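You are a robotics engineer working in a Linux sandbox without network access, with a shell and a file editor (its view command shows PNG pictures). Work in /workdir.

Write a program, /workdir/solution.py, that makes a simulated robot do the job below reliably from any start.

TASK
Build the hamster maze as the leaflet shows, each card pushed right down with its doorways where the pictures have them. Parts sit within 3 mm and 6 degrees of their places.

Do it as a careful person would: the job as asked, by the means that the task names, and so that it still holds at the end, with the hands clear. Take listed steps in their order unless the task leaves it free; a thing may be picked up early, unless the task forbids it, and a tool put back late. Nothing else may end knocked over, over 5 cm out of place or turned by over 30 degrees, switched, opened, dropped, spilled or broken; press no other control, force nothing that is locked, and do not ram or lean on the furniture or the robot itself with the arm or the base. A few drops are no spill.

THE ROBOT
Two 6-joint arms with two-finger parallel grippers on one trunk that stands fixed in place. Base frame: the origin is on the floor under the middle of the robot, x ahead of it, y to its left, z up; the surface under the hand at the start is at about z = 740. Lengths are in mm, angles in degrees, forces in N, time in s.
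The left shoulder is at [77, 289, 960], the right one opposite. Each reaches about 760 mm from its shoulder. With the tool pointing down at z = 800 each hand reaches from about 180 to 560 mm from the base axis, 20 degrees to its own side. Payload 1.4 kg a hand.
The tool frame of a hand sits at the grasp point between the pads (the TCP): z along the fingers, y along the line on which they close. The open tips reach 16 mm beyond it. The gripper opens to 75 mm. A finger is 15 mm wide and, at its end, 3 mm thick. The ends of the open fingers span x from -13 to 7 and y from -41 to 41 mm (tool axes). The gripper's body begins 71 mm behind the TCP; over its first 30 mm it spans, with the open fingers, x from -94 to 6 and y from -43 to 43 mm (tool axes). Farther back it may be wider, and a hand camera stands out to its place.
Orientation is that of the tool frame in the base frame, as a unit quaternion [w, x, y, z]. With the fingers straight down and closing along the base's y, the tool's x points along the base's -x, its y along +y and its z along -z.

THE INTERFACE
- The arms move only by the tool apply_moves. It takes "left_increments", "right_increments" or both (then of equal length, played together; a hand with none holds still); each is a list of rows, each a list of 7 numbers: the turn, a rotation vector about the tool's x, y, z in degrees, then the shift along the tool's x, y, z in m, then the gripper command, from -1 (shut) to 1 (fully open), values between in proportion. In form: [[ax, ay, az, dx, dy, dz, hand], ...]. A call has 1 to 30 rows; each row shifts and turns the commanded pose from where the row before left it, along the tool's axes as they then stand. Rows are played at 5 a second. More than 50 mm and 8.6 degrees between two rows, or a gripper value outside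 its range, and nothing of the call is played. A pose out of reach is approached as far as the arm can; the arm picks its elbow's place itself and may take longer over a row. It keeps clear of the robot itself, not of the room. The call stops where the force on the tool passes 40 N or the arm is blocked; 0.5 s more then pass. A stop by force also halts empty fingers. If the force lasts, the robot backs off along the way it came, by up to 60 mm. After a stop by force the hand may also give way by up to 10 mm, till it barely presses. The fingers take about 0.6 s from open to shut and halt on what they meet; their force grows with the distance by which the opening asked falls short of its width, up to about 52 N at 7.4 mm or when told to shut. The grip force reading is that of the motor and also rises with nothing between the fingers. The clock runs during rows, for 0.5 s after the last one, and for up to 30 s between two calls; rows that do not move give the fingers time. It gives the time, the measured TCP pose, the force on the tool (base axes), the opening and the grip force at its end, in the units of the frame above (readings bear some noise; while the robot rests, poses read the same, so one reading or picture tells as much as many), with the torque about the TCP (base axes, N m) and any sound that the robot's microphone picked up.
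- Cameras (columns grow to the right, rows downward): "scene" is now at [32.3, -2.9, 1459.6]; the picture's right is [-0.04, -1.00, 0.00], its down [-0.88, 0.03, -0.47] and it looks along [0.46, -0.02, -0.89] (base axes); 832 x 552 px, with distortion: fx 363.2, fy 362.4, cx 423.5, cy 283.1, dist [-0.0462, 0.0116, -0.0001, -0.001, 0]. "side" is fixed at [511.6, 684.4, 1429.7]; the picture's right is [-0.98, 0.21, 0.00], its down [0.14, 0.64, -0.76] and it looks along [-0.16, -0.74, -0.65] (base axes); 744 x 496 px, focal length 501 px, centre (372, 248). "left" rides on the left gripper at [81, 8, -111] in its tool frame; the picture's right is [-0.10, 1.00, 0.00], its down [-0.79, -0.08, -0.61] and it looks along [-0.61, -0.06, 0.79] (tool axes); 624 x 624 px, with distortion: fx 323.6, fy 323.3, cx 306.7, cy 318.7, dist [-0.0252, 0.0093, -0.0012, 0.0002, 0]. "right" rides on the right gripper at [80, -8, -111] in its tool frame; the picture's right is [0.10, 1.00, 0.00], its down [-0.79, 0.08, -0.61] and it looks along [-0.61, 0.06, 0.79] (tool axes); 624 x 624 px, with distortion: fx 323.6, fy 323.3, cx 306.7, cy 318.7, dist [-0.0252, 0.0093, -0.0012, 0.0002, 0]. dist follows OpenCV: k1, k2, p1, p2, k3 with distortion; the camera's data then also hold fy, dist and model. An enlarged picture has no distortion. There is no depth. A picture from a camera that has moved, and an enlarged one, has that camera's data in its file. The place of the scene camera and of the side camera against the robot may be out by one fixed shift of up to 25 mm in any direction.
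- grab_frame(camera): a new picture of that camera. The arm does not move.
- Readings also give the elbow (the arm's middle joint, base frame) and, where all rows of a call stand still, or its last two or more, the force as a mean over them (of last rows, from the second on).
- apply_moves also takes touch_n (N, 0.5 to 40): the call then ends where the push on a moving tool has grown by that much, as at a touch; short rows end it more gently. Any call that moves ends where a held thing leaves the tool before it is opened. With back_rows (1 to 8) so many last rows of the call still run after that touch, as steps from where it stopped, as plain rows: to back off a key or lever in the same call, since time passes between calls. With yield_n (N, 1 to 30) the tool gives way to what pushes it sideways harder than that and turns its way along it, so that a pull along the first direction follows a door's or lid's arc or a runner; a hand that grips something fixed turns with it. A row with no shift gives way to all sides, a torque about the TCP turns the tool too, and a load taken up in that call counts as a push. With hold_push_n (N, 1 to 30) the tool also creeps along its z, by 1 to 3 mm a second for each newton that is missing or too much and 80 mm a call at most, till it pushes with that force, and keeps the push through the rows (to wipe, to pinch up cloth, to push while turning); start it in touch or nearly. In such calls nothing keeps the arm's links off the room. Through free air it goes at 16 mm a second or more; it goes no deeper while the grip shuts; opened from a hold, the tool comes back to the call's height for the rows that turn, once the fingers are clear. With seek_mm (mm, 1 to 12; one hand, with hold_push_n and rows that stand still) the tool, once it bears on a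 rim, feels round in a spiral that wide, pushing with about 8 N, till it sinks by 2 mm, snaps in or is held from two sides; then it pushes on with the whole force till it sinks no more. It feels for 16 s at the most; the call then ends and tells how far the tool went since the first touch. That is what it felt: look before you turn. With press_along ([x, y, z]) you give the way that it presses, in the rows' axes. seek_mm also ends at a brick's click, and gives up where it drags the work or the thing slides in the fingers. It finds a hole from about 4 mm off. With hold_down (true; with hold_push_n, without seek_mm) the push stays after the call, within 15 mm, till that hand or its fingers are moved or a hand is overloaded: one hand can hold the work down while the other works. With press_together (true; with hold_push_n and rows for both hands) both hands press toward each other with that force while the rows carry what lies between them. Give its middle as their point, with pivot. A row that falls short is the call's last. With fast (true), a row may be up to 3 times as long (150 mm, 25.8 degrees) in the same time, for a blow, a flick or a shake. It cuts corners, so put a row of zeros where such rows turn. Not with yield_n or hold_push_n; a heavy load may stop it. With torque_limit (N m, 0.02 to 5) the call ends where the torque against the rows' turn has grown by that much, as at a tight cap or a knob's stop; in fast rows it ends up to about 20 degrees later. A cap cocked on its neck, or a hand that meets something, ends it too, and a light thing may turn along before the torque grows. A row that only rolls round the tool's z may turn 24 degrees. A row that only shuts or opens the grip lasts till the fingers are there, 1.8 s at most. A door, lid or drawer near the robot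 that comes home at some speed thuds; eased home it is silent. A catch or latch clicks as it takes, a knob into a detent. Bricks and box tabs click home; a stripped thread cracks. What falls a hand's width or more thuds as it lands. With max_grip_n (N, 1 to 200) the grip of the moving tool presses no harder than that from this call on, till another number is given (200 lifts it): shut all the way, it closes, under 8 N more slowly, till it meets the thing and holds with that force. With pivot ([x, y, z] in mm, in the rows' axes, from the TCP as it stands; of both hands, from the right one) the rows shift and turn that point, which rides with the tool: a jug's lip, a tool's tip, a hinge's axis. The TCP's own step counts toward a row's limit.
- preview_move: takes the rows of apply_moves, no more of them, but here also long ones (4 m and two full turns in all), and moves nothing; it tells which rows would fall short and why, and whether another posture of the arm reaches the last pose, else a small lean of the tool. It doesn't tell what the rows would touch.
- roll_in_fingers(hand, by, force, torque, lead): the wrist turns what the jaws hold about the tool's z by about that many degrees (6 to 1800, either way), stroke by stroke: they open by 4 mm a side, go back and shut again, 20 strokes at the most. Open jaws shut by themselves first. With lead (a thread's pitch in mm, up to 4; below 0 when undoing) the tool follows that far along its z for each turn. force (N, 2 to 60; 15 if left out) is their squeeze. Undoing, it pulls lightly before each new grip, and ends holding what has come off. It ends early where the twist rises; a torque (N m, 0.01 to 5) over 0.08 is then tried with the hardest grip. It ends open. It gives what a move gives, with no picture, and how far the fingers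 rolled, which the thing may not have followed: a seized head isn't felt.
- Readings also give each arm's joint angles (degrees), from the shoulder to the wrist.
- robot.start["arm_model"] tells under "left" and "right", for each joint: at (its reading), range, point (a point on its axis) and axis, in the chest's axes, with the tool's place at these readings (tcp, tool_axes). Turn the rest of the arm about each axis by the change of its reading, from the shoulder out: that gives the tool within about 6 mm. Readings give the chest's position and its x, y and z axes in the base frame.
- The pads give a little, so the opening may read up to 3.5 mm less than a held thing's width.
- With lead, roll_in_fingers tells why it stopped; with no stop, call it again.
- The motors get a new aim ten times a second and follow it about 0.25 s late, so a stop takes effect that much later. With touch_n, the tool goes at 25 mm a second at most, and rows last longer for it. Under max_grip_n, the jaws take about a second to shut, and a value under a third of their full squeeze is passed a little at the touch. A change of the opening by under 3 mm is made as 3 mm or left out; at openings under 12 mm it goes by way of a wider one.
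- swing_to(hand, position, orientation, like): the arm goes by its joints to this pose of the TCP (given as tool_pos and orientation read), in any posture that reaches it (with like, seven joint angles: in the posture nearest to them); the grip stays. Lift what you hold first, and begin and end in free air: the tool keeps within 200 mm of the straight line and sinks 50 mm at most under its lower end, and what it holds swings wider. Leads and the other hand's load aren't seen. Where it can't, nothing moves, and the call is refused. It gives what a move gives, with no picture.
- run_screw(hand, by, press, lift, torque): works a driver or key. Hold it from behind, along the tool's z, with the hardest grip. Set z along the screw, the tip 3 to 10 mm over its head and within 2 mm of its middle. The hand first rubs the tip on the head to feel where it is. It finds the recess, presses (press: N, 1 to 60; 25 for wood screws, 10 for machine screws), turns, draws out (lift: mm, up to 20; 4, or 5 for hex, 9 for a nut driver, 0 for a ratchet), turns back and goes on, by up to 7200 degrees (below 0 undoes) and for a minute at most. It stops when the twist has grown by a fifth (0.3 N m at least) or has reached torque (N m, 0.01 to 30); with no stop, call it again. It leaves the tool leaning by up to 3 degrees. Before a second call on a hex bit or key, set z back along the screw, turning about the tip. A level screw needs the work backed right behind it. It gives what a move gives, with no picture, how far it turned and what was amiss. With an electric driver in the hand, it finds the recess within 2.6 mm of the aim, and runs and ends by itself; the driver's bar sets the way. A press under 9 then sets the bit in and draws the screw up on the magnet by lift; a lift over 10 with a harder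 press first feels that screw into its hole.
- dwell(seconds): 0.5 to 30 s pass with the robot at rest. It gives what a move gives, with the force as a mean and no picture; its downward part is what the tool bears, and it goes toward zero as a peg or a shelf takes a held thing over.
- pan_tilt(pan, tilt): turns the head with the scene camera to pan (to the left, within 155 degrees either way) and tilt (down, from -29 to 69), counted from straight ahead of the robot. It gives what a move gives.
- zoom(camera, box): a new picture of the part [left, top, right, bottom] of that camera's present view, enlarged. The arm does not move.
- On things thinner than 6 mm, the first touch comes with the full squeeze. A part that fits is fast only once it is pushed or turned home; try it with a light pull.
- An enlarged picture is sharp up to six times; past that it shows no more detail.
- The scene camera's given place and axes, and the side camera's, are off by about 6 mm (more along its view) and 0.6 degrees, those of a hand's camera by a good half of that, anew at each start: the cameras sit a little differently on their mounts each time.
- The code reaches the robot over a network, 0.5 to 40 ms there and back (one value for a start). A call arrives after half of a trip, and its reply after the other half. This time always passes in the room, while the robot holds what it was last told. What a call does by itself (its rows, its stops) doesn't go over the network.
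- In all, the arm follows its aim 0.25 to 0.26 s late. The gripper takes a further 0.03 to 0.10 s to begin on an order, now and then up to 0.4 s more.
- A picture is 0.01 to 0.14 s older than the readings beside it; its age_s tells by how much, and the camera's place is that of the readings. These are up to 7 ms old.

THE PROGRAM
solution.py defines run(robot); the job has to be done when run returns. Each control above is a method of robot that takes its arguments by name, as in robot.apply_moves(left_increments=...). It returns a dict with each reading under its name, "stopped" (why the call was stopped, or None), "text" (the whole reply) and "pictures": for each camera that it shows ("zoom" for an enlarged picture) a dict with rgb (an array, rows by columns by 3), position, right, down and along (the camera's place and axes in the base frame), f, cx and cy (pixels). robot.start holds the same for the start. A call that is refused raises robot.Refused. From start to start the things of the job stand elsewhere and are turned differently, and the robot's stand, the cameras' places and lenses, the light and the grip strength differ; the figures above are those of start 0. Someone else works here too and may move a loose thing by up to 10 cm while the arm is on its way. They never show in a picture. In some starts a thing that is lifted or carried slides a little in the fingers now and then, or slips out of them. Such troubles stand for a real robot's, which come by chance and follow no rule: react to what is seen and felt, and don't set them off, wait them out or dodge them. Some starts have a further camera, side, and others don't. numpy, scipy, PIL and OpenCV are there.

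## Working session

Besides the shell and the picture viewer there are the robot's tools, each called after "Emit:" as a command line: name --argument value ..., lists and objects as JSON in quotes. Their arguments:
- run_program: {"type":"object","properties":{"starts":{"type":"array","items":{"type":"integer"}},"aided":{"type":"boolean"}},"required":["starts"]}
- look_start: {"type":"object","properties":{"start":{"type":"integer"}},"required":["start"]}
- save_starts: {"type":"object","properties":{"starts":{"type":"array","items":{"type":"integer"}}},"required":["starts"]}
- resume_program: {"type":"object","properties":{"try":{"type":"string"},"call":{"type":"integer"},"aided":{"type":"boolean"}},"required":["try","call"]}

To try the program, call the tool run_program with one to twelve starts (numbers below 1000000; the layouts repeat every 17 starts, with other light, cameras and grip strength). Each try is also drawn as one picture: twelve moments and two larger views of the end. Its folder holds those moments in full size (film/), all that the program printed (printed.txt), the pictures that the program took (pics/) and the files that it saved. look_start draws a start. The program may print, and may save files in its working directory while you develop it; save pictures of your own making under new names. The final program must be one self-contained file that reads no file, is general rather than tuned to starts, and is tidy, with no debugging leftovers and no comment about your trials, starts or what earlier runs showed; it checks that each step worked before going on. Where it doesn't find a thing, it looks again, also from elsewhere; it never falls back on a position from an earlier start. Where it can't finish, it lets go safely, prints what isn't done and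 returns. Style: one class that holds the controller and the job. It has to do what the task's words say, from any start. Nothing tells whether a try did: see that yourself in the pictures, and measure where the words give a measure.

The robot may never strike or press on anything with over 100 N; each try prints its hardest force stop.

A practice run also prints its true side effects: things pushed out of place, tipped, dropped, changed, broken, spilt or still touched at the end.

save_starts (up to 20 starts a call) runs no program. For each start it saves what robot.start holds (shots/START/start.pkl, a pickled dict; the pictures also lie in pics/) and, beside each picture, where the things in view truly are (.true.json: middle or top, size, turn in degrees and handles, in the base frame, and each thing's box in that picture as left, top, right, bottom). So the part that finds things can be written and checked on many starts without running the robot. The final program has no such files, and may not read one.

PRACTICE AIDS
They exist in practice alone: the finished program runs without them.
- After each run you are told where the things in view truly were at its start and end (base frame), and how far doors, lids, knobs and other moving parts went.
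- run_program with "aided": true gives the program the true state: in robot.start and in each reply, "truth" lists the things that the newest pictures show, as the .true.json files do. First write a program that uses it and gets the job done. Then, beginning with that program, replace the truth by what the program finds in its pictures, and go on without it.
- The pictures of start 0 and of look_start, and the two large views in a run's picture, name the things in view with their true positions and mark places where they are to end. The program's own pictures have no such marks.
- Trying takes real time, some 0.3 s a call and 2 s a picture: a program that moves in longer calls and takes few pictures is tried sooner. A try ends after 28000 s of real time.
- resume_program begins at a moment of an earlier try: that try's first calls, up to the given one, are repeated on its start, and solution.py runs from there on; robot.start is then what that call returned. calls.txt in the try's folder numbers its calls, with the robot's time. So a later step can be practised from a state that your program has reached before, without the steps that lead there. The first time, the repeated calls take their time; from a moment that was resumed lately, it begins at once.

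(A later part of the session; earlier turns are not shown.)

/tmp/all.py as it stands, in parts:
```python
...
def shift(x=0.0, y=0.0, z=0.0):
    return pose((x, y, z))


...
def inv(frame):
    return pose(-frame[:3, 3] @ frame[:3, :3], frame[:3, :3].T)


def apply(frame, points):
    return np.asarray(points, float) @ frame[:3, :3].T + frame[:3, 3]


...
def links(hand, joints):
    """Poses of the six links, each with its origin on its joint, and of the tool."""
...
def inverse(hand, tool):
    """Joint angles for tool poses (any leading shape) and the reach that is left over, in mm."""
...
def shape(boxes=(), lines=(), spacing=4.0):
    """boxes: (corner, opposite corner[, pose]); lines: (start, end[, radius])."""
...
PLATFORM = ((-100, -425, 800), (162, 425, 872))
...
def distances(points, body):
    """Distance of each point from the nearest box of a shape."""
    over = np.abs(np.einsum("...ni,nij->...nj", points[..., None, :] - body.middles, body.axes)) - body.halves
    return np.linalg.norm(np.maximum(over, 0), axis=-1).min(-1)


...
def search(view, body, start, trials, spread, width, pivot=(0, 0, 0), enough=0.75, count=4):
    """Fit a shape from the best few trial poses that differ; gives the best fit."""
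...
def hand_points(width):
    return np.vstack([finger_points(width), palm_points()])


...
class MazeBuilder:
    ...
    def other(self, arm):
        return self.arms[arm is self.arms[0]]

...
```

Emit:
run_program --starts '[0]'

```text
start 0: the program ran to its end; ended at 14 s after 900 calls; force stops 0; side effects: none; picture: runs/030_start0/film.png
truly, at the start (base frame, mm): striped hurdle middle [537.0, 96.0, 746.0], turned 92.0 degrees; striped hurdle middle [277.0, 370.0, 749.0], turned 44.0 degrees; purple treat cup middle [517.0, 13.0, 768.0], turned -5.0 degrees; blue maze card middle [388.0, 150.0, 785.0], turned 0.0 degrees; yellow maze card middle [388.0, 212.0, 785.0], turned 0.0 degrees; pink maze card middle [408.0, -272.0, 785.0], turned 0.0 degrees; white maze card middle [408.0, -324.0, 785.0], turned 0.0 degrees; orange maze card middle [408.0, -220.0, 785.0], turned 0.0 degrees; green start gate middle [448.0, -385.0, 795.0], turned -90.0 degrees; red goal gate middle [373.0, -385.0, 795.0], turned -90.0 degrees; black maze flag middle [473.0, 287.0, 814.0], turned -90.0 degrees; maze base middle [373.0, -40.0, 788.0], turned -90.0 degrees; hamster maze kit board middle [373.0, -40.0, 758.0], turned -90.0 degrees; hamster maze leaflet middle [672.0, 28.0, 873.0], turned -86.0 degrees
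truly, at the end (base frame, mm): striped hurdle middle [537.0, 96.0, 746.0], turned 92.0 degrees; striped hurdle middle [277.0, 370.0, 749.0], turned 44.0 degrees; purple treat cup middle [517.0, 13.0, 768.0], turned -5.0 degrees; blue maze card middle [388.0, 150.0, 785.0], turned 0.0 degrees; yellow maze card middle [388.0, 212.0, 785.0], turned 0.0 degrees; pink maze card middle [408.0, -272.0, 785.0], turned 0.0 degrees; white maze card middle [408.0, -324.0, 785.0], turned 0.0 degrees; orange maze card middle [408.0, -220.0, 785.0], turned 0.0 degrees; green start gate middle [448.0, -385.0, 795.0], turned -90.0 degrees; red goal gate middle [373.0, -385.0, 795.0], turned -90.0 degrees; black maze flag middle [473.0, 287.0, 814.0], turned -90.0 degrees; maze base middle [373.0, -40.0, 788.0], turned -90.0 degrees; hamster maze kit board middle [373.0, -40.0, 758.0], turned -90.0 degrees; hamster maze leaflet middle [672.0, 28.0, 873.0], turned -86.0 degrees
900
every row is in reach
left hand would fall short: row 17, 18, 19, 20, 21, 22, 23, 24, 25, 26, 27, 28, 29 (row 17: the arm would meet the robot's body; short by 5.0 mm and 0.0 degrees; no clear posture reaches the last pose from here)
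```

```bash
cd /workdir && cat > dev/t51.py <<'E'
exec(open('/workdir/dev/lib.py').read())
import re
D=pickle.load(open('runs/030_start0/prev.pkl','rb'));B=[];free=[];other={}
for T,txt in D:
    m=re.search(r'\(row (\d+): (.*?); short by ([\d.]+) mm and ([\d.]+)',txt)
    if not m: free.append(T[-1]);continue
    other[m[2]]=other.get(m[2],0)+1
    if 'body' not in m[2]: continue
    k=int(m[1])-2
    if k<1: continue
    B.append(shift(x=min(7,float(m[3]))*0+3.5)@T[k])
print(other,len(B),len(free));B=np.array(B);free=np.array(free)
pickle.dump((B,free),open('/tmp/B.pkl','wb'))
P=hand_points(75);d=np.array([distances(apply(F,P),shape([PLATFORM])) for F in B])
print(np.percentile(d.min(1),[0,5,25,50,75,95,100]))
for i in np.argsort(B[:,1,3])[::9]: print(B[i,:3,3].round(),B[i,:3,2],B[i,:3,0],round(d[i].min()),P[d[i].argmin()].round(),apply(B[i],P[d[i].argmin()]).round())
df=np.array([distances(apply(F,P),shape([PLATFORM])).min() for F in free]);print(np.percentile(df,[0,5,25,50]))
E
python3 dev/t51.py
```

```text
{"the arm would meet the robot's body": 674, 'joint 4 at its end (1 is at the shoulder)': 82, 'the arm would meet the other arm': 63} 662 81
[ 0.    0.    0.    0.    1.32 32.64 85.62]
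[198. -58. 869.] [ 0.3  -0.51 -0.81] [-0.14  0.82 -0.56] 0 [  7. -38.  -2.] [161. -61. 860.]
[212. -36. 820.] [-0.14 -0.62 -0.78] [-0.47 -0.65  0.6 ] 0 [  7.  63. -48.] [161.  17. 849.]
[220. -19. 838.] [ 0.22 -0.56 -0.8 ] [-0.29  0.75 -0.6 ] 0 [  7. -55. -32.] [160. -16. 859.]
[156.  -8. 755.] [-0.4  -0.23 -0.89] [-0.9  -0.08  0.43] 1 [  7.  64. -60.] [163.  68. 799.]
[184.   6. 818.] [-0.18 -0.11 -0.98] [-0.88 -0.42  0.21] 0 [ 7. 38. 12.] [160.  36. 807.]
[178.  25. 822.] [-0.22 -0.2  -0.96] [-0.96  0.19  0.18] 0 [  7. -39.  16.] [161. -14. 817.]
[282.  44. 774.] [ 0.44 -0.29 -0.85] [-0.66  0.54 -0.52] 0 [  78.  -22. -138.] [157. 108. 850.]
[170.  53. 770.] [-0.51 -0.1  -0.86] [-0.79 -0.35  0.51] 0 [  7.  55. -32.] [162. 105. 806.]
[276.  69. 756.] [ 0.49 -0.32 -0.81] [-0.54  0.62 -0.57] 0 [  78.  -22. -138.] [150. 145. 820.]
[226.  83. 782.] [ 0.08 -0.28 -0.96] [-0.43  0.86 -0.29] 0 [  7. -64. -54.] [161.  76. 835.]
[198.  89. 834.] [ 0.51  0.21 -0.83] [-0.79 -0.26 -0.55] 0 [  7.  38. -38.] [161. 115. 863.]
[234. 106. 796.] [ 0.31  0.09 -0.95] [-0.5  -0.83 -0.24] 0 [  7.  64. -54.] [161. 130. 832.]
[212. 116. 825.] [-0.23 -0.04 -0.97] [ 0.34  0.93 -0.12] 0 [-32. -47. -12.] [162. 105. 851.]
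[212. 125. 750.] [-0.2  -0.37 -0.91] [ 0.06 -0.93  0.37] 0 [  7.  63. -48.] [161. 138. 810.]
[114. 133. 908.] [-0.1  -0.75 -0.65] [-0.09  0.66 -0.74] 15 [ 7. 39. 16.] [151. 125. 887.]
[184. 138. 874.] [-0.22 -0.13 -0.97] [-0.88 -0.39  0.26] 0 [ 7. 38. 12.] [160. 168. 863.]
[234. 144. 754.] [-0.13 -0.46 -0.88] [ 0.16  0.87 -0.47] 0 [-94. -64. -54.] [162. 101. 848.]
[212. 153. 849.] [-0.13 -0.45 -0.88] [ 0.15 -0.89  0.43] 0 [-36.  49. -18.] [162. 190. 857.]
[206. 159. 847.] [ 0.39 -0.24 -0.89] [-0.66  0.6  -0.45] 0 [  7. -51. -24.] [158. 130. 861.]
[220. 164. 795.] [ 0.08 -0.18 -0.98] [-0.61 -0.79  0.09] 0 [  7.  63. -48.] [162. 204. 832.]
[240. 170. 922.] [ 0.46 -0.35 -0.82] [-0.73  0.38 -0.57] 70 [  7. -41.  12.] [220. 134. 911.]
[234. 175. 796.] [ 0.19 -0.65 -0.73] [-0.38  0.64 -0.67] 0 [  7. -64. -54.] [162. 188. 839.]
[248. 186. 909.] [ 0.64 -0.39 -0.66] [-0.48  0.47 -0.74] 29 [ 102.  -15. -104.] [123. 261. 901.]
[262. 189. 820.] [ 0.33  0.37 -0.87] [0.2  0.87 0.45] 0 [-94. -64. -65.] [162. 103. 821.]
[198. 194. 878.] [ 0.19  0.03 -0.98] [0.46 0.88 0.12] 0 [-10. -41.  10.] [160. 204. 860.]
[150. 199. 911.] [ 0.13  0.17 -0.98] [-0.5  -0.84 -0.21] 21 [ 7. 39. 16.] [115. 216. 893.]
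[192. 205. 804.] [-0.19  0.01 -0.98] [-0.84 -0.51  0.15] 1 [  7.  63. -48.] [163. 255. 859.]
[128. 208. 912.] [ 0.27  0.22 -0.94] [-0.96 -0.06 -0.29] 15 [  7. -39.  16.] [131. 173. 887.]
[184. 212. 797.] [-0.13 -0.13 -0.98] [-0.9   0.44  0.06] 0 [  7. -38.   4.] [162. 181. 800.]
[234. 216. 762.] [ 0.17 -0.29 -0.94] [-0.19  0.93 -0.32] 0 [  7. -64. -54.] [161. 223. 804.]
[184. 221. 810.] [-0.37 -0.29 -0.88] [-0.88 -0.2   0.43] 2 [ 7. 42.  4.] [164. 258. 802.]
[192. 228. 859.] [-0.02  0.23 -0.97] [-0.83 -0.55 -0.12] 0 [ 7. 42.  4.] [162. 259. 862.]
[248. 236. 820.] [ 0.15  0.11 -0.98] [0.2  0.97 0.14] 0 [-91. -64. -50.] [160. 156. 848.]
[164. 239. 898.] [-0.24 -0.41 -0.88] [-0.31 -0.83  0.47] 12 [-5. 39. 16.] [126. 251. 884.]
[198. 244. 829.] [ 0.37  0.27 -0.89] [-0.85 -0.29 -0.44] 0 [  7.  55. -32.] [160. 284. 861.]
[178. 249. 909.] [ 0.14  0.02 -0.99] [-0.79 -0.6  -0.12] 18 [ 7. 39. 16.] [151. 276. 890.]
[234. 253. 751.] [ 0.17  0.13 -0.98] [-0.12 -0.98 -0.15] 0 [  7.  64. -65.] [159. 247. 804.]
[220. 257. 819.] [-0.01 -0.06 -1.  ] [-1.   -0.05  0.01] 47 [  7.  64. -54.] [209. 324. 868.]
[170. 261. 756.] [-0.35 -0.08 -0.93] [-0.91  0.28  0.32] 1 [  70.   15. -104.] [147. 303. 873.]
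[184. 266. 904.] [ 0.34  0.23 -0.91] [-0.9  -0.2  -0.39] 23 [ 7. 39. 16.] [173. 305. 892.]
[198. 268. 795.] [-0.12 -0.06 -0.99] [-0.71  0.7   0.05] 0 [  7. -51. -24.] [161. 238. 826.]
[212. 276. 922.] [ 0.16 -0.28 -0.95] [ 0.3  -0.9   0.32] 34 [-5. 39. 16.] [177. 263. 902.]
[212. 281. 804.] [-0.21 -0.68 -0.7 ] [-0.11 -0.69  0.71] 0 [  7.  63. -48.] [161. 323. 847.]
[178. 287. 815.] [-0.41  0.08 -0.91] [-0.91 -0.03  0.41] 2 [  7. -39.  16.] [164. 250. 800.]
[254. 291. 919.] [ 0.67  0.25 -0.7 ] [-0.64 -0.29 -0.71] 47 [ 102.   15. -104.] [114. 248. 919.]
[206. 298. 761.] [-0.29 -0.69 -0.67] [-0.11 -0.67  0.73] 0 [  7.  60. -42.] [160. 339. 802.]
[226. 301. 798.] [ 0.06 -0.63 -0.77] [-0.22  0.75 -0.63] 0 [  7. -63. -48.] [161. 323. 836.]
[170. 304. 899.] [ 0.   -0.11 -0.99] [-0.57 -0.82  0.09] 8 [-5. 39. 16.] [141. 328. 880.]
[254. 309. 815.] [ 0.17  0.32 -0.93] [0.2  0.91 0.35] 1 [-94. -64. -65.] [163. 218. 836.]
[226. 321. 813.] [-0.13 -0.13 -0.98] [ 0.37 -0.93  0.07] 0 [-55.  56. -33.] [159. 357. 851.]
[198. 328. 858.] [-0.4   0.28 -0.87] [-0.55  0.68  0.47] 0 [  7. -41.  12.] [160. 309. 856.]
[192. 332. 922.] [ 0.05  0.38 -0.92] [-0.08 -0.92 -0.38] 32 [ 7. 39. 16.] [153. 335. 904.]
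[198. 338. 927.] [ 0.13  0.   -0.99] [-0.89 -0.45 -0.12] 39 [ 7. 39. 16.] [177. 369. 908.]
[296. 342. 799.] [ 0.43 -0.15 -0.89] [-0.89 -0.22 -0.4 ] 0 [ 102.    0. -104.] [160. 336. 850.]
[212. 346. 786.] [ 0.21  0.11 -0.97] [-0.96  0.22 -0.18] 0 [  78.  -22. -104.] [112. 331. 870.]
[268. 353. 901.] [ 0.55  0.33 -0.76] [-0.65 -0.4  -0.65] 42 [ 102.   15. -104.] [137. 291. 914.]
[206. 357. 770.] [ 0.08  0.01 -1.  ] [-0.99 -0.07 -0.08] 0 [  78.  -22. -104.] [121. 329. 867.]
[220. 362. 871.] [ 0.16 -0.7  -0.7 ] [-0.09 -0.72  0.69] 0 [-32.  62. -45.] [155. 413. 869.]
[198. 369. 871.] [ 0.36  0.36 -0.86] [-0.32 -0.82 -0.48] 0 [ 7. 38. -8.] [161. 377. 867.]
[164. 374. 926.] [ 0.44 -0.38 -0.81] [ 0.35 -0.76  0.54] 30 [-5. 39. 16.] [137. 351. 902.]
[184. 379. 874.] [ 0.33 -0.05 -0.94] [-0.81  0.5  -0.31] 0 [  7. -38.   4.] [162. 350. 863.]
[240. 386. 812.] [ 0.05  0.06 -1.  ] [ 0.32 -0.95 -0.04] 0 [-62.  62. -45.] [160. 422. 856.]
[198. 391. 781.] [-0.27 -0.28 -0.92] [-0.52 -0.77  0.38] 0 [  7.  49. -18.] [160. 419. 803.]
[220. 397. 762.] [-0.05  0.7  -0.71] [-0.09  0.71  0.7 ] 0 [  7. -63. -48.] [159. 362. 800.]
[206. 403. 769.] [-0.23 -0.42 -0.88] [-0.29 -0.83  0.47] 3 [  7.  51. -24.] [161. 426. 797.]
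[240. 409. 883.] [ 0.53  0.48 -0.7 ] [-0.67 -0.28 -0.69] 10 [ 102.  -15. -104.] [125. 319. 882.]
[220. 415. 788.] [ 0.07 -0.01 -1.  ] [-0.65  0.76 -0.05] 0 [  7. -64. -65.] [162. 378. 849.]
[136. 421. 886.] [-0.22  0.5  -0.84] [-0.18  0.83  0.53] 1 [ -5. -39.  16.] [ 96. 415. 873.]
[220. 429. 800.] [ 0.2  -0.21 -0.96] [-0.12 -0.97  0.19] 7 [  7.  51. -24.] [164. 431. 813.]
[198. 437. 852.] [-0.43  0.34 -0.84] [-0.62  0.56  0.55] 0 [  7. -39.  16.] [162. 417. 844.]
[136. 445. 758.] [-0.24 -0.35 -0.9 ] [-0.77 -0.5   0.4 ] 0 [  7. -38. -38.] [161. 425. 800.]
[234. 450. 811.] [ 0.19  0.26 -0.95] [ 0.25 -0.95 -0.21] 0 [  7.  64. -65.] [161. 414. 855.]
[156. 459. 877.] [ 0.33  0.25 -0.91] [-0.94 -0.05 -0.35] 0 [  7. -38.   4.] [156. 424. 863.]
[192. 468. 891.] [ 0.32  0.31 -0.89] [-0.43 -0.79 -0.43] 58 [ 7. 38. -8.] [154. 480. 890.]
[0.   0.   0.   7.89]
```

```bash
cd /workdir && cat > dev/t52.py <<'E'
exec(open('/workdir/dev/lib.py').read())
B,free=pickle.load(open('/tmp/B.pkl','rb'))
P=hand_points(75);d=np.array([distances(apply(F,P),shape([PLATFORM])).min() for F in B])
def seg(P,a,b):
    t=np.clip((P-a)@(b-a)/((b-a)@(b-a)),0,1);return np.linalg.norm(P-a-t[:,None]*(b-a),axis=1),t
def info(F):
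    q=inverse('left',F)[0];L=links('left',q);W=apply(F,P)
    d1,t1=seg(W,np.array([60,300,872.]),np.array([60,300,960.]));d2,t2=seg(W,L[1][:3,3],L[2][:3,3])
    return q,d1.min(),P[d1.argmin()],d2.min(),P[d2.argmin()],t2[d2.argmin()],apply(inv(L[1]),W[d2.argmin()])
rows=[(dd,F,*info(F)) for dd,F in zip(d,B)]
for r in sorted([r for r in rows if r[0]>6],key=lambda r:r[5])[::3]: print(round(r[0]),r[1][:3,3].round(),r[2].round(),round(r[3]),r[4].round(),round(r[5]),r[6].round(),round(r[7],2),r[8].round())
print('others d1,d2',np.percentile([[r[3],r[5]] for r in rows if r[0]<1],[0,1,5,25],axis=0).T)
E
python3 dev/t52.py
```

```text
23 [142. 259. 920.] [ 55. -21. 140.  72. 104.  -6.] 66 [  7. -39.  16.] 13 [ 102.  -22. -112.] 0.33 [11.  6. 86.]
35 [198. 194. 928.] [ 37. -49. 149.  46.  83. -21.] 37 [ 102.  -22. -130.] 28 [ 102.  -22. -112.] 0.0 [ 6. 27. -5.]
15 [114. 133. 908.] [ 43. -53. 158.  40.  52. -32.] 36 [ 102.  -22. -130.] 30 [  78.  -22. -138.] 0.0 [ -3.  19. -23.]
39 [198. 338. 927.] [-20. -26. 136.  63.  88.   7.] 63 [ 102.   15. -104.] 32 [ 102.   15. -104.] 0.18 [31. -5. 47.]
15 [122. 262. 908.] [ 21. -22. 142.  73.  91.  24.] 50 [ 7. 39. 16.] 35 [  78.   22. -104.] 0.24 [ 21. -28.  64.]
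16 [192. 324. 792.] [ -6.   8. 148.  33.  95.   4.] 48 [ 102.   15. -104.] 37 [ 102.   15. -138.] 0.0 [ 35.   6. -11.]
23 [198. 378. 917.] [-42. -20. 136.  59.  77.  -2.] 63 [ 102.   15. -104.] 39 [ 102.   15. -104.] 0.12 [38.  6. 32.]
86 [268. 344. 927.] [-12. -36. 145.  38.  91.   6.] 57 [ 102.   15. -138.] 40 [ 102.   22. -130.] 0.0 [39.  8. -5.]
58 [192. 468. 891.] [-57. -26. 146.  33.  85.   4.] 61 [ 102.   15. -138.] 41 [ 102.   15. -138.] 0.0 [ 40.   2. -10.]
8 [122. 411. 899.] [-23. -23. 146.  64. 105. -51.] 58 [  7. -64. -65.] 41 [  7. -64. -65.] 0.0 [ 29.  25. -14.]
35 [156. 374. 920.] [-33. -29. 139.  74. 108.  81.] 62 [  7.  63. -48.] 42 [  7.  63. -48.] 0.0 [ 40.  -2. -11.]
14 [184. 233. 789.] [ 15.   1. 154.  25.  83.  13.] 38 [ 102.   22. -130.] 42 [  94.   22. -138.] 0.0 [ 23. -14. -33.]
47 [220. 257. 819.] [  8.  -1. 146.  35.  86.  11.] 60 [ 102.   22. -130.] 43 [ 102.   22. -130.] 0.0 [ 39. -10. -13.]
35 [178. 298. 919.] [  3. -29. 139.  71.  78. -61.] 62 [  7. -63. -48.] 43 [  7. -63. -48.] 0.0 [ 41. -10.  -8.]
68 [234. 404. 926.] [-22. -33. 142.  43. 102.   5.] 60 [ 102.   15. -138.] 43 [ 102.   15. -138.] 0.07 [42.  8. 19.]
12 [164. 239. 898.] [-16. -10. 145.  67.  70.  49.] 58 [  7.  64. -54.] 44 [  7.  64. -60.] 0.0 [ 29. -32.  -7.]
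40 [206. 231. 923.] [ -9. -26. 143.  69.  73.  95.] 63 [-94.  64. -54.] 44 [-94.  64. -54.] 0.0 [ 36.   9. -24.]
17 [184. 348. 905.] [-12. -34. 144.  65. 111.  73.] 64 [  7.  64. -65.] 44 [  7.  64. -65.] 0.0 [ 38.   9. -20.]
42 [268. 353. 901.] [ -6. -39. 154.  27. 106.  20.] 60 [ 102.   22. -130.] 44 [  94.   22. -138.] 0.0 [ 20. -17. -35.]
19 [164. 433. 907.] [ -8. -45. 159.  57. 118. -99.] 43 [-94. -64. -65.] 44 [-87. -45. -87.] 0.0 [ 10.   7. -43.]
32 [164. 463. 854.] [-66. -12. 145.  36.  81.   1.] 64 [ 102.    0. -138.] 45 [ 102.   15. -138.] 0.0 [44.  7. -4.]
11 [156. 353. 916.] [-79.  10. 137.  76.  66.  25.] 63 [  7.  58. -38.] 45 [  7.  63. -48.] 0.01 [ 42. -15.   1.]
18 [220. 296. 844.] [-13.  -8. 146.  41.  81.  19.] 60 [ 102.   22. -130.] 45 [ 102.   22. -130.] 0.03 [ 30. -33.   8.]
44 [262. 357. 913.] [ -3. -45. 155.  30. 112.  25.] 60 [  94.   22. -138.] 45 [  94.   22. -138.] 0.0 [ 14. -25. -35.]
33 [150. 359. 922.] [-72.  -5. 136.  76.  73.  27.] 65 [ 7. 41. 12.] 46 [  7.  58. -38.] 0.0 [ 44. -10.  -8.]
39 [164. 237. 925.] [ 30. -27. 137.  74. 103.  72.] 65 [  7.  63. -48.] 46 [  7.  63. -48.] 0.0 [46. -1. -3.]
17 [234. 300. 822.] [-11. -17. 158.  24.  84.  19.] 46 [ 102.   22. -130.] 46 [  94.   22. -138.] 0.0 [  9. -27. -36.]
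6 [142. 329. 886.] [-34. -10. 142.  68.  92.  38.] 52 [ 7. 39. 16.] 46 [  7.  63. -48.] 0.0 [ 36.  22. -19.]
20 [184. 302. 905.] [ 47. -17. 146.  69. 110. -59.] 59 [-26. -62. -45.] 47 [-26. -62. -45.] 0.0 [ 26.  26. -29.]
19 [184. 333. 904.] [-15. -26. 141.  67. 104.  73.] 67 [  7.  64. -54.] 47 [  7.  64. -54.] 0.0 [ 43.  -1. -20.]
10 [178. 317. 907.] [ 29. -19. 143.  66. 109. -26.] 66 [  7. -64. -54.] 47 [  7. -64. -60.] 0.0 [ 41.   1. -24.]
39 [150. 359. 930.] [-37. -49. 144.  68.  78. -40.] 60 [  7. -64. -60.] 48 [  7. -64. -54.] 0.0 [ 27. -39.  -8.]
10 [184. 312. 895.] [ 23. -25. 146.  66.  96. -73.] 64 [-20. -62. -45.] 49 [-26. -62. -45.] 0.0 [ 31.  13. -36.]
32 [206. 422. 914.] [-25. -41. 150.  41. 115.  34.] 64 [ 102.   22. -130.] 51 [ 102.   22. -130.] 0.0 [ 17. -41. -24.]
7 [142. 129. 920.] [ 10. -39. 165.  46.  42.  93.] 64 [-94.  64. -65.] 54 [ -88.   32. -153.] 0.0 [ 34.  19. -37.]
34 [212. 276. 922.] [-29. -32. 146.  66.  71.  80.] 73 [-62.  62. -45.] 56 [-56.  62. -45.] 0.0 [ 33. -18. -42.]
7 [220. 429. 800.] [-57.  15. 138.  32.  74.  26.] 116 [ 102.   22. -130.] 101 [ 102.   22. -130.] 0.0 [ 86. -53.   1.]
14 [128.  32. 908.] [ 95.  11. 115.  66. 138.  93.] 208 [  7.  64. -65.] 186 [  7.  64. -65.] 0.12 [182.  38.  32.]
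others d1,d2 [[33.56 39.09 56.79 97.34]
 [26.06 44.38 49.43 90.72]]
```

```bash
cd /workdir && grep -l "SLID" runs/*/log.txt | while read f; do echo $f $(grep -c SLID $f); done; echo; grep -h "SLID" runs/02[4-9]*/log.txt | sed 's/  */ /g' | cut -c1-170 | head -30; echo; grep -H "slipped\|not where it was\|SOUND" runs/*/log.txt | sed 's/  */ /g' | cut -c1-170 | head -30; ls runs | wc -l; grep -c PICK runs/*/log.txt | awk -F: '{s+=$2} END{print s}'
```

```text
runs/019_start6/log.txt 3
runs/020_start1/log.txt 1
runs/020_start2/log.txt 1
runs/021_start1/log.txt 1
runs/021_start2/log.txt 2
runs/021_start5/log.txt 2
runs/021_start6/log.txt 1
runs/028_start36/log.txt 3
runs/028_start40/log.txt 5
runs/029_start39/log.txt 2
runs/029_start41/log.txt 3

 237 closely 0.58 190 [-0.92 0.04 2.14 0.02 -0.96 0.28] slid 0.91 314 [-1.14 7.53 -0.74] 5.54 SLID
 570 closely 0.46 57 [ 0.48 0.07 0.39 -0.04 0.36 -1.61] slid 0.94 107 [-4.55 -8.55 -0.23] 26.32 SLID
 583 closely 0.37 38 [ 0.38 -0.04 -0.09 0.09 0.1 -0.62] slid 0.9 97 [3.52 8.86 1.47] 24.63 SLID
 76 held 0.55 37 [-0.01 0.02 0. -0. 0. 0.07] slid 0.84 54 [0.28 0.87 3.59] 3.2 SLID
 112 held 0.61 42 [-0.01 -0.02 0. -0. 0. 0.01] slid 0.78 54 [0.3 0.86 2.96] 2.71 SLID
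 252 closely 0.65 218 [-0.34 0.17 1.91 -0.18 -1.36 -0.14] slid 0.95 336 [-0.6 7.12 -1.35] 5.55 SLID
 432 closely 0.49 63 [-0.04 -0.16 -0.13 -0.1 0.27 0.58] slid 0.79 113 [1.93 4.35 6.47] 46.03 SLID
 580 closely 0.67 83 [ 0.46 0.13 0.23 -0.15 0.25 -2.71] slid 0.87 105 [-0.28 -0.61 1.19] 11.56 SLID
 450 closely 0.6 75 [ 0.89 -0.01 1.03 -0.02 0.52 0.14] slid 0.83 103 [0.29 0.93 2.23] 9.19 SLID
 534 closely 0.8 108 [-0.08 -0.07 0.17 0.06 -0.22 0.42] slid 0.9 117 [-0.25 -2.82 -0.05] 7.2 SLID
 505 closely 0.31 30 [-0.52 0.14 -0.64 0.01 0.04 0.02] slid 0.72 68 [-2.34 3.4 -0.95] 9.57 SLID
 551 closely 0.55 59 [-0.69 -0.07 0.57 0.01 -0.42 -0.05] slid 0.88 102 [-4.09 3.1 1.3 ] 14.98 SLID
 554 held 0.71 29 [ 0. -0.04 0. -0.03 0. 0. ] slid 0.88 36 [ 1.01 -2.44 2.64] 5.78 SLID

runs/015_start0/log.txt: 208 SETBACK the right hurdle is not where it was
runs/015_start0/log.txt: 223 SETBACK the right hurdle is not where it was
runs/015_start0/log.txt: 238 SETBACK the right hurdle is not where it was
runs/015_start0/log.txt: 253 SETBACK the right hurdle is not where it was
runs/015_start0/log.txt: 268 SETBACK the right hurdle is not where it was
runs/015_start0/log.txt: 283 SETBACK the left hurdle is not where it was
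runs/016_start0/log.txt: 70 SETBACK the right hurdle is not where it was
runs/016_start0/log.txt: 82 SETBACK the right hurdle is not where it was
runs/016_start0/log.txt: 94 SETBACK the right hurdle is not where it was
runs/016_start1/log.txt: 129 SETBACK the purple cup is not where it was
runs/016_start1/log.txt: 187 SETBACK the right hurdle is not where it was
runs/016_start1/log.txt: 198 SETBACK the right hurdle is not where it was
runs/017_start0/log.txt: 416 SETBACK the left hurdle is not where it was
runs/017_start1/log.txt: 82 SETBACK the right hurdle is not where it was
runs/017_start1/log.txt: 102 SETBACK the right hurdle is not where it was
runs/017_start1/log.txt: 122 SETBACK the right hurdle is not where it was
runs/019_start6/log.txt: 66 SETBACK the right hurdle is not where it was
runs/029_start37/log.txt: 108 SETBACK the right hurdle is not where it was
runs/029_start37/log.txt: 120 SETBACK the right hurdle is not where it was
runs/029_start37/log.txt: 132 SETBACK the right hurdle is not where it was
56
146
```

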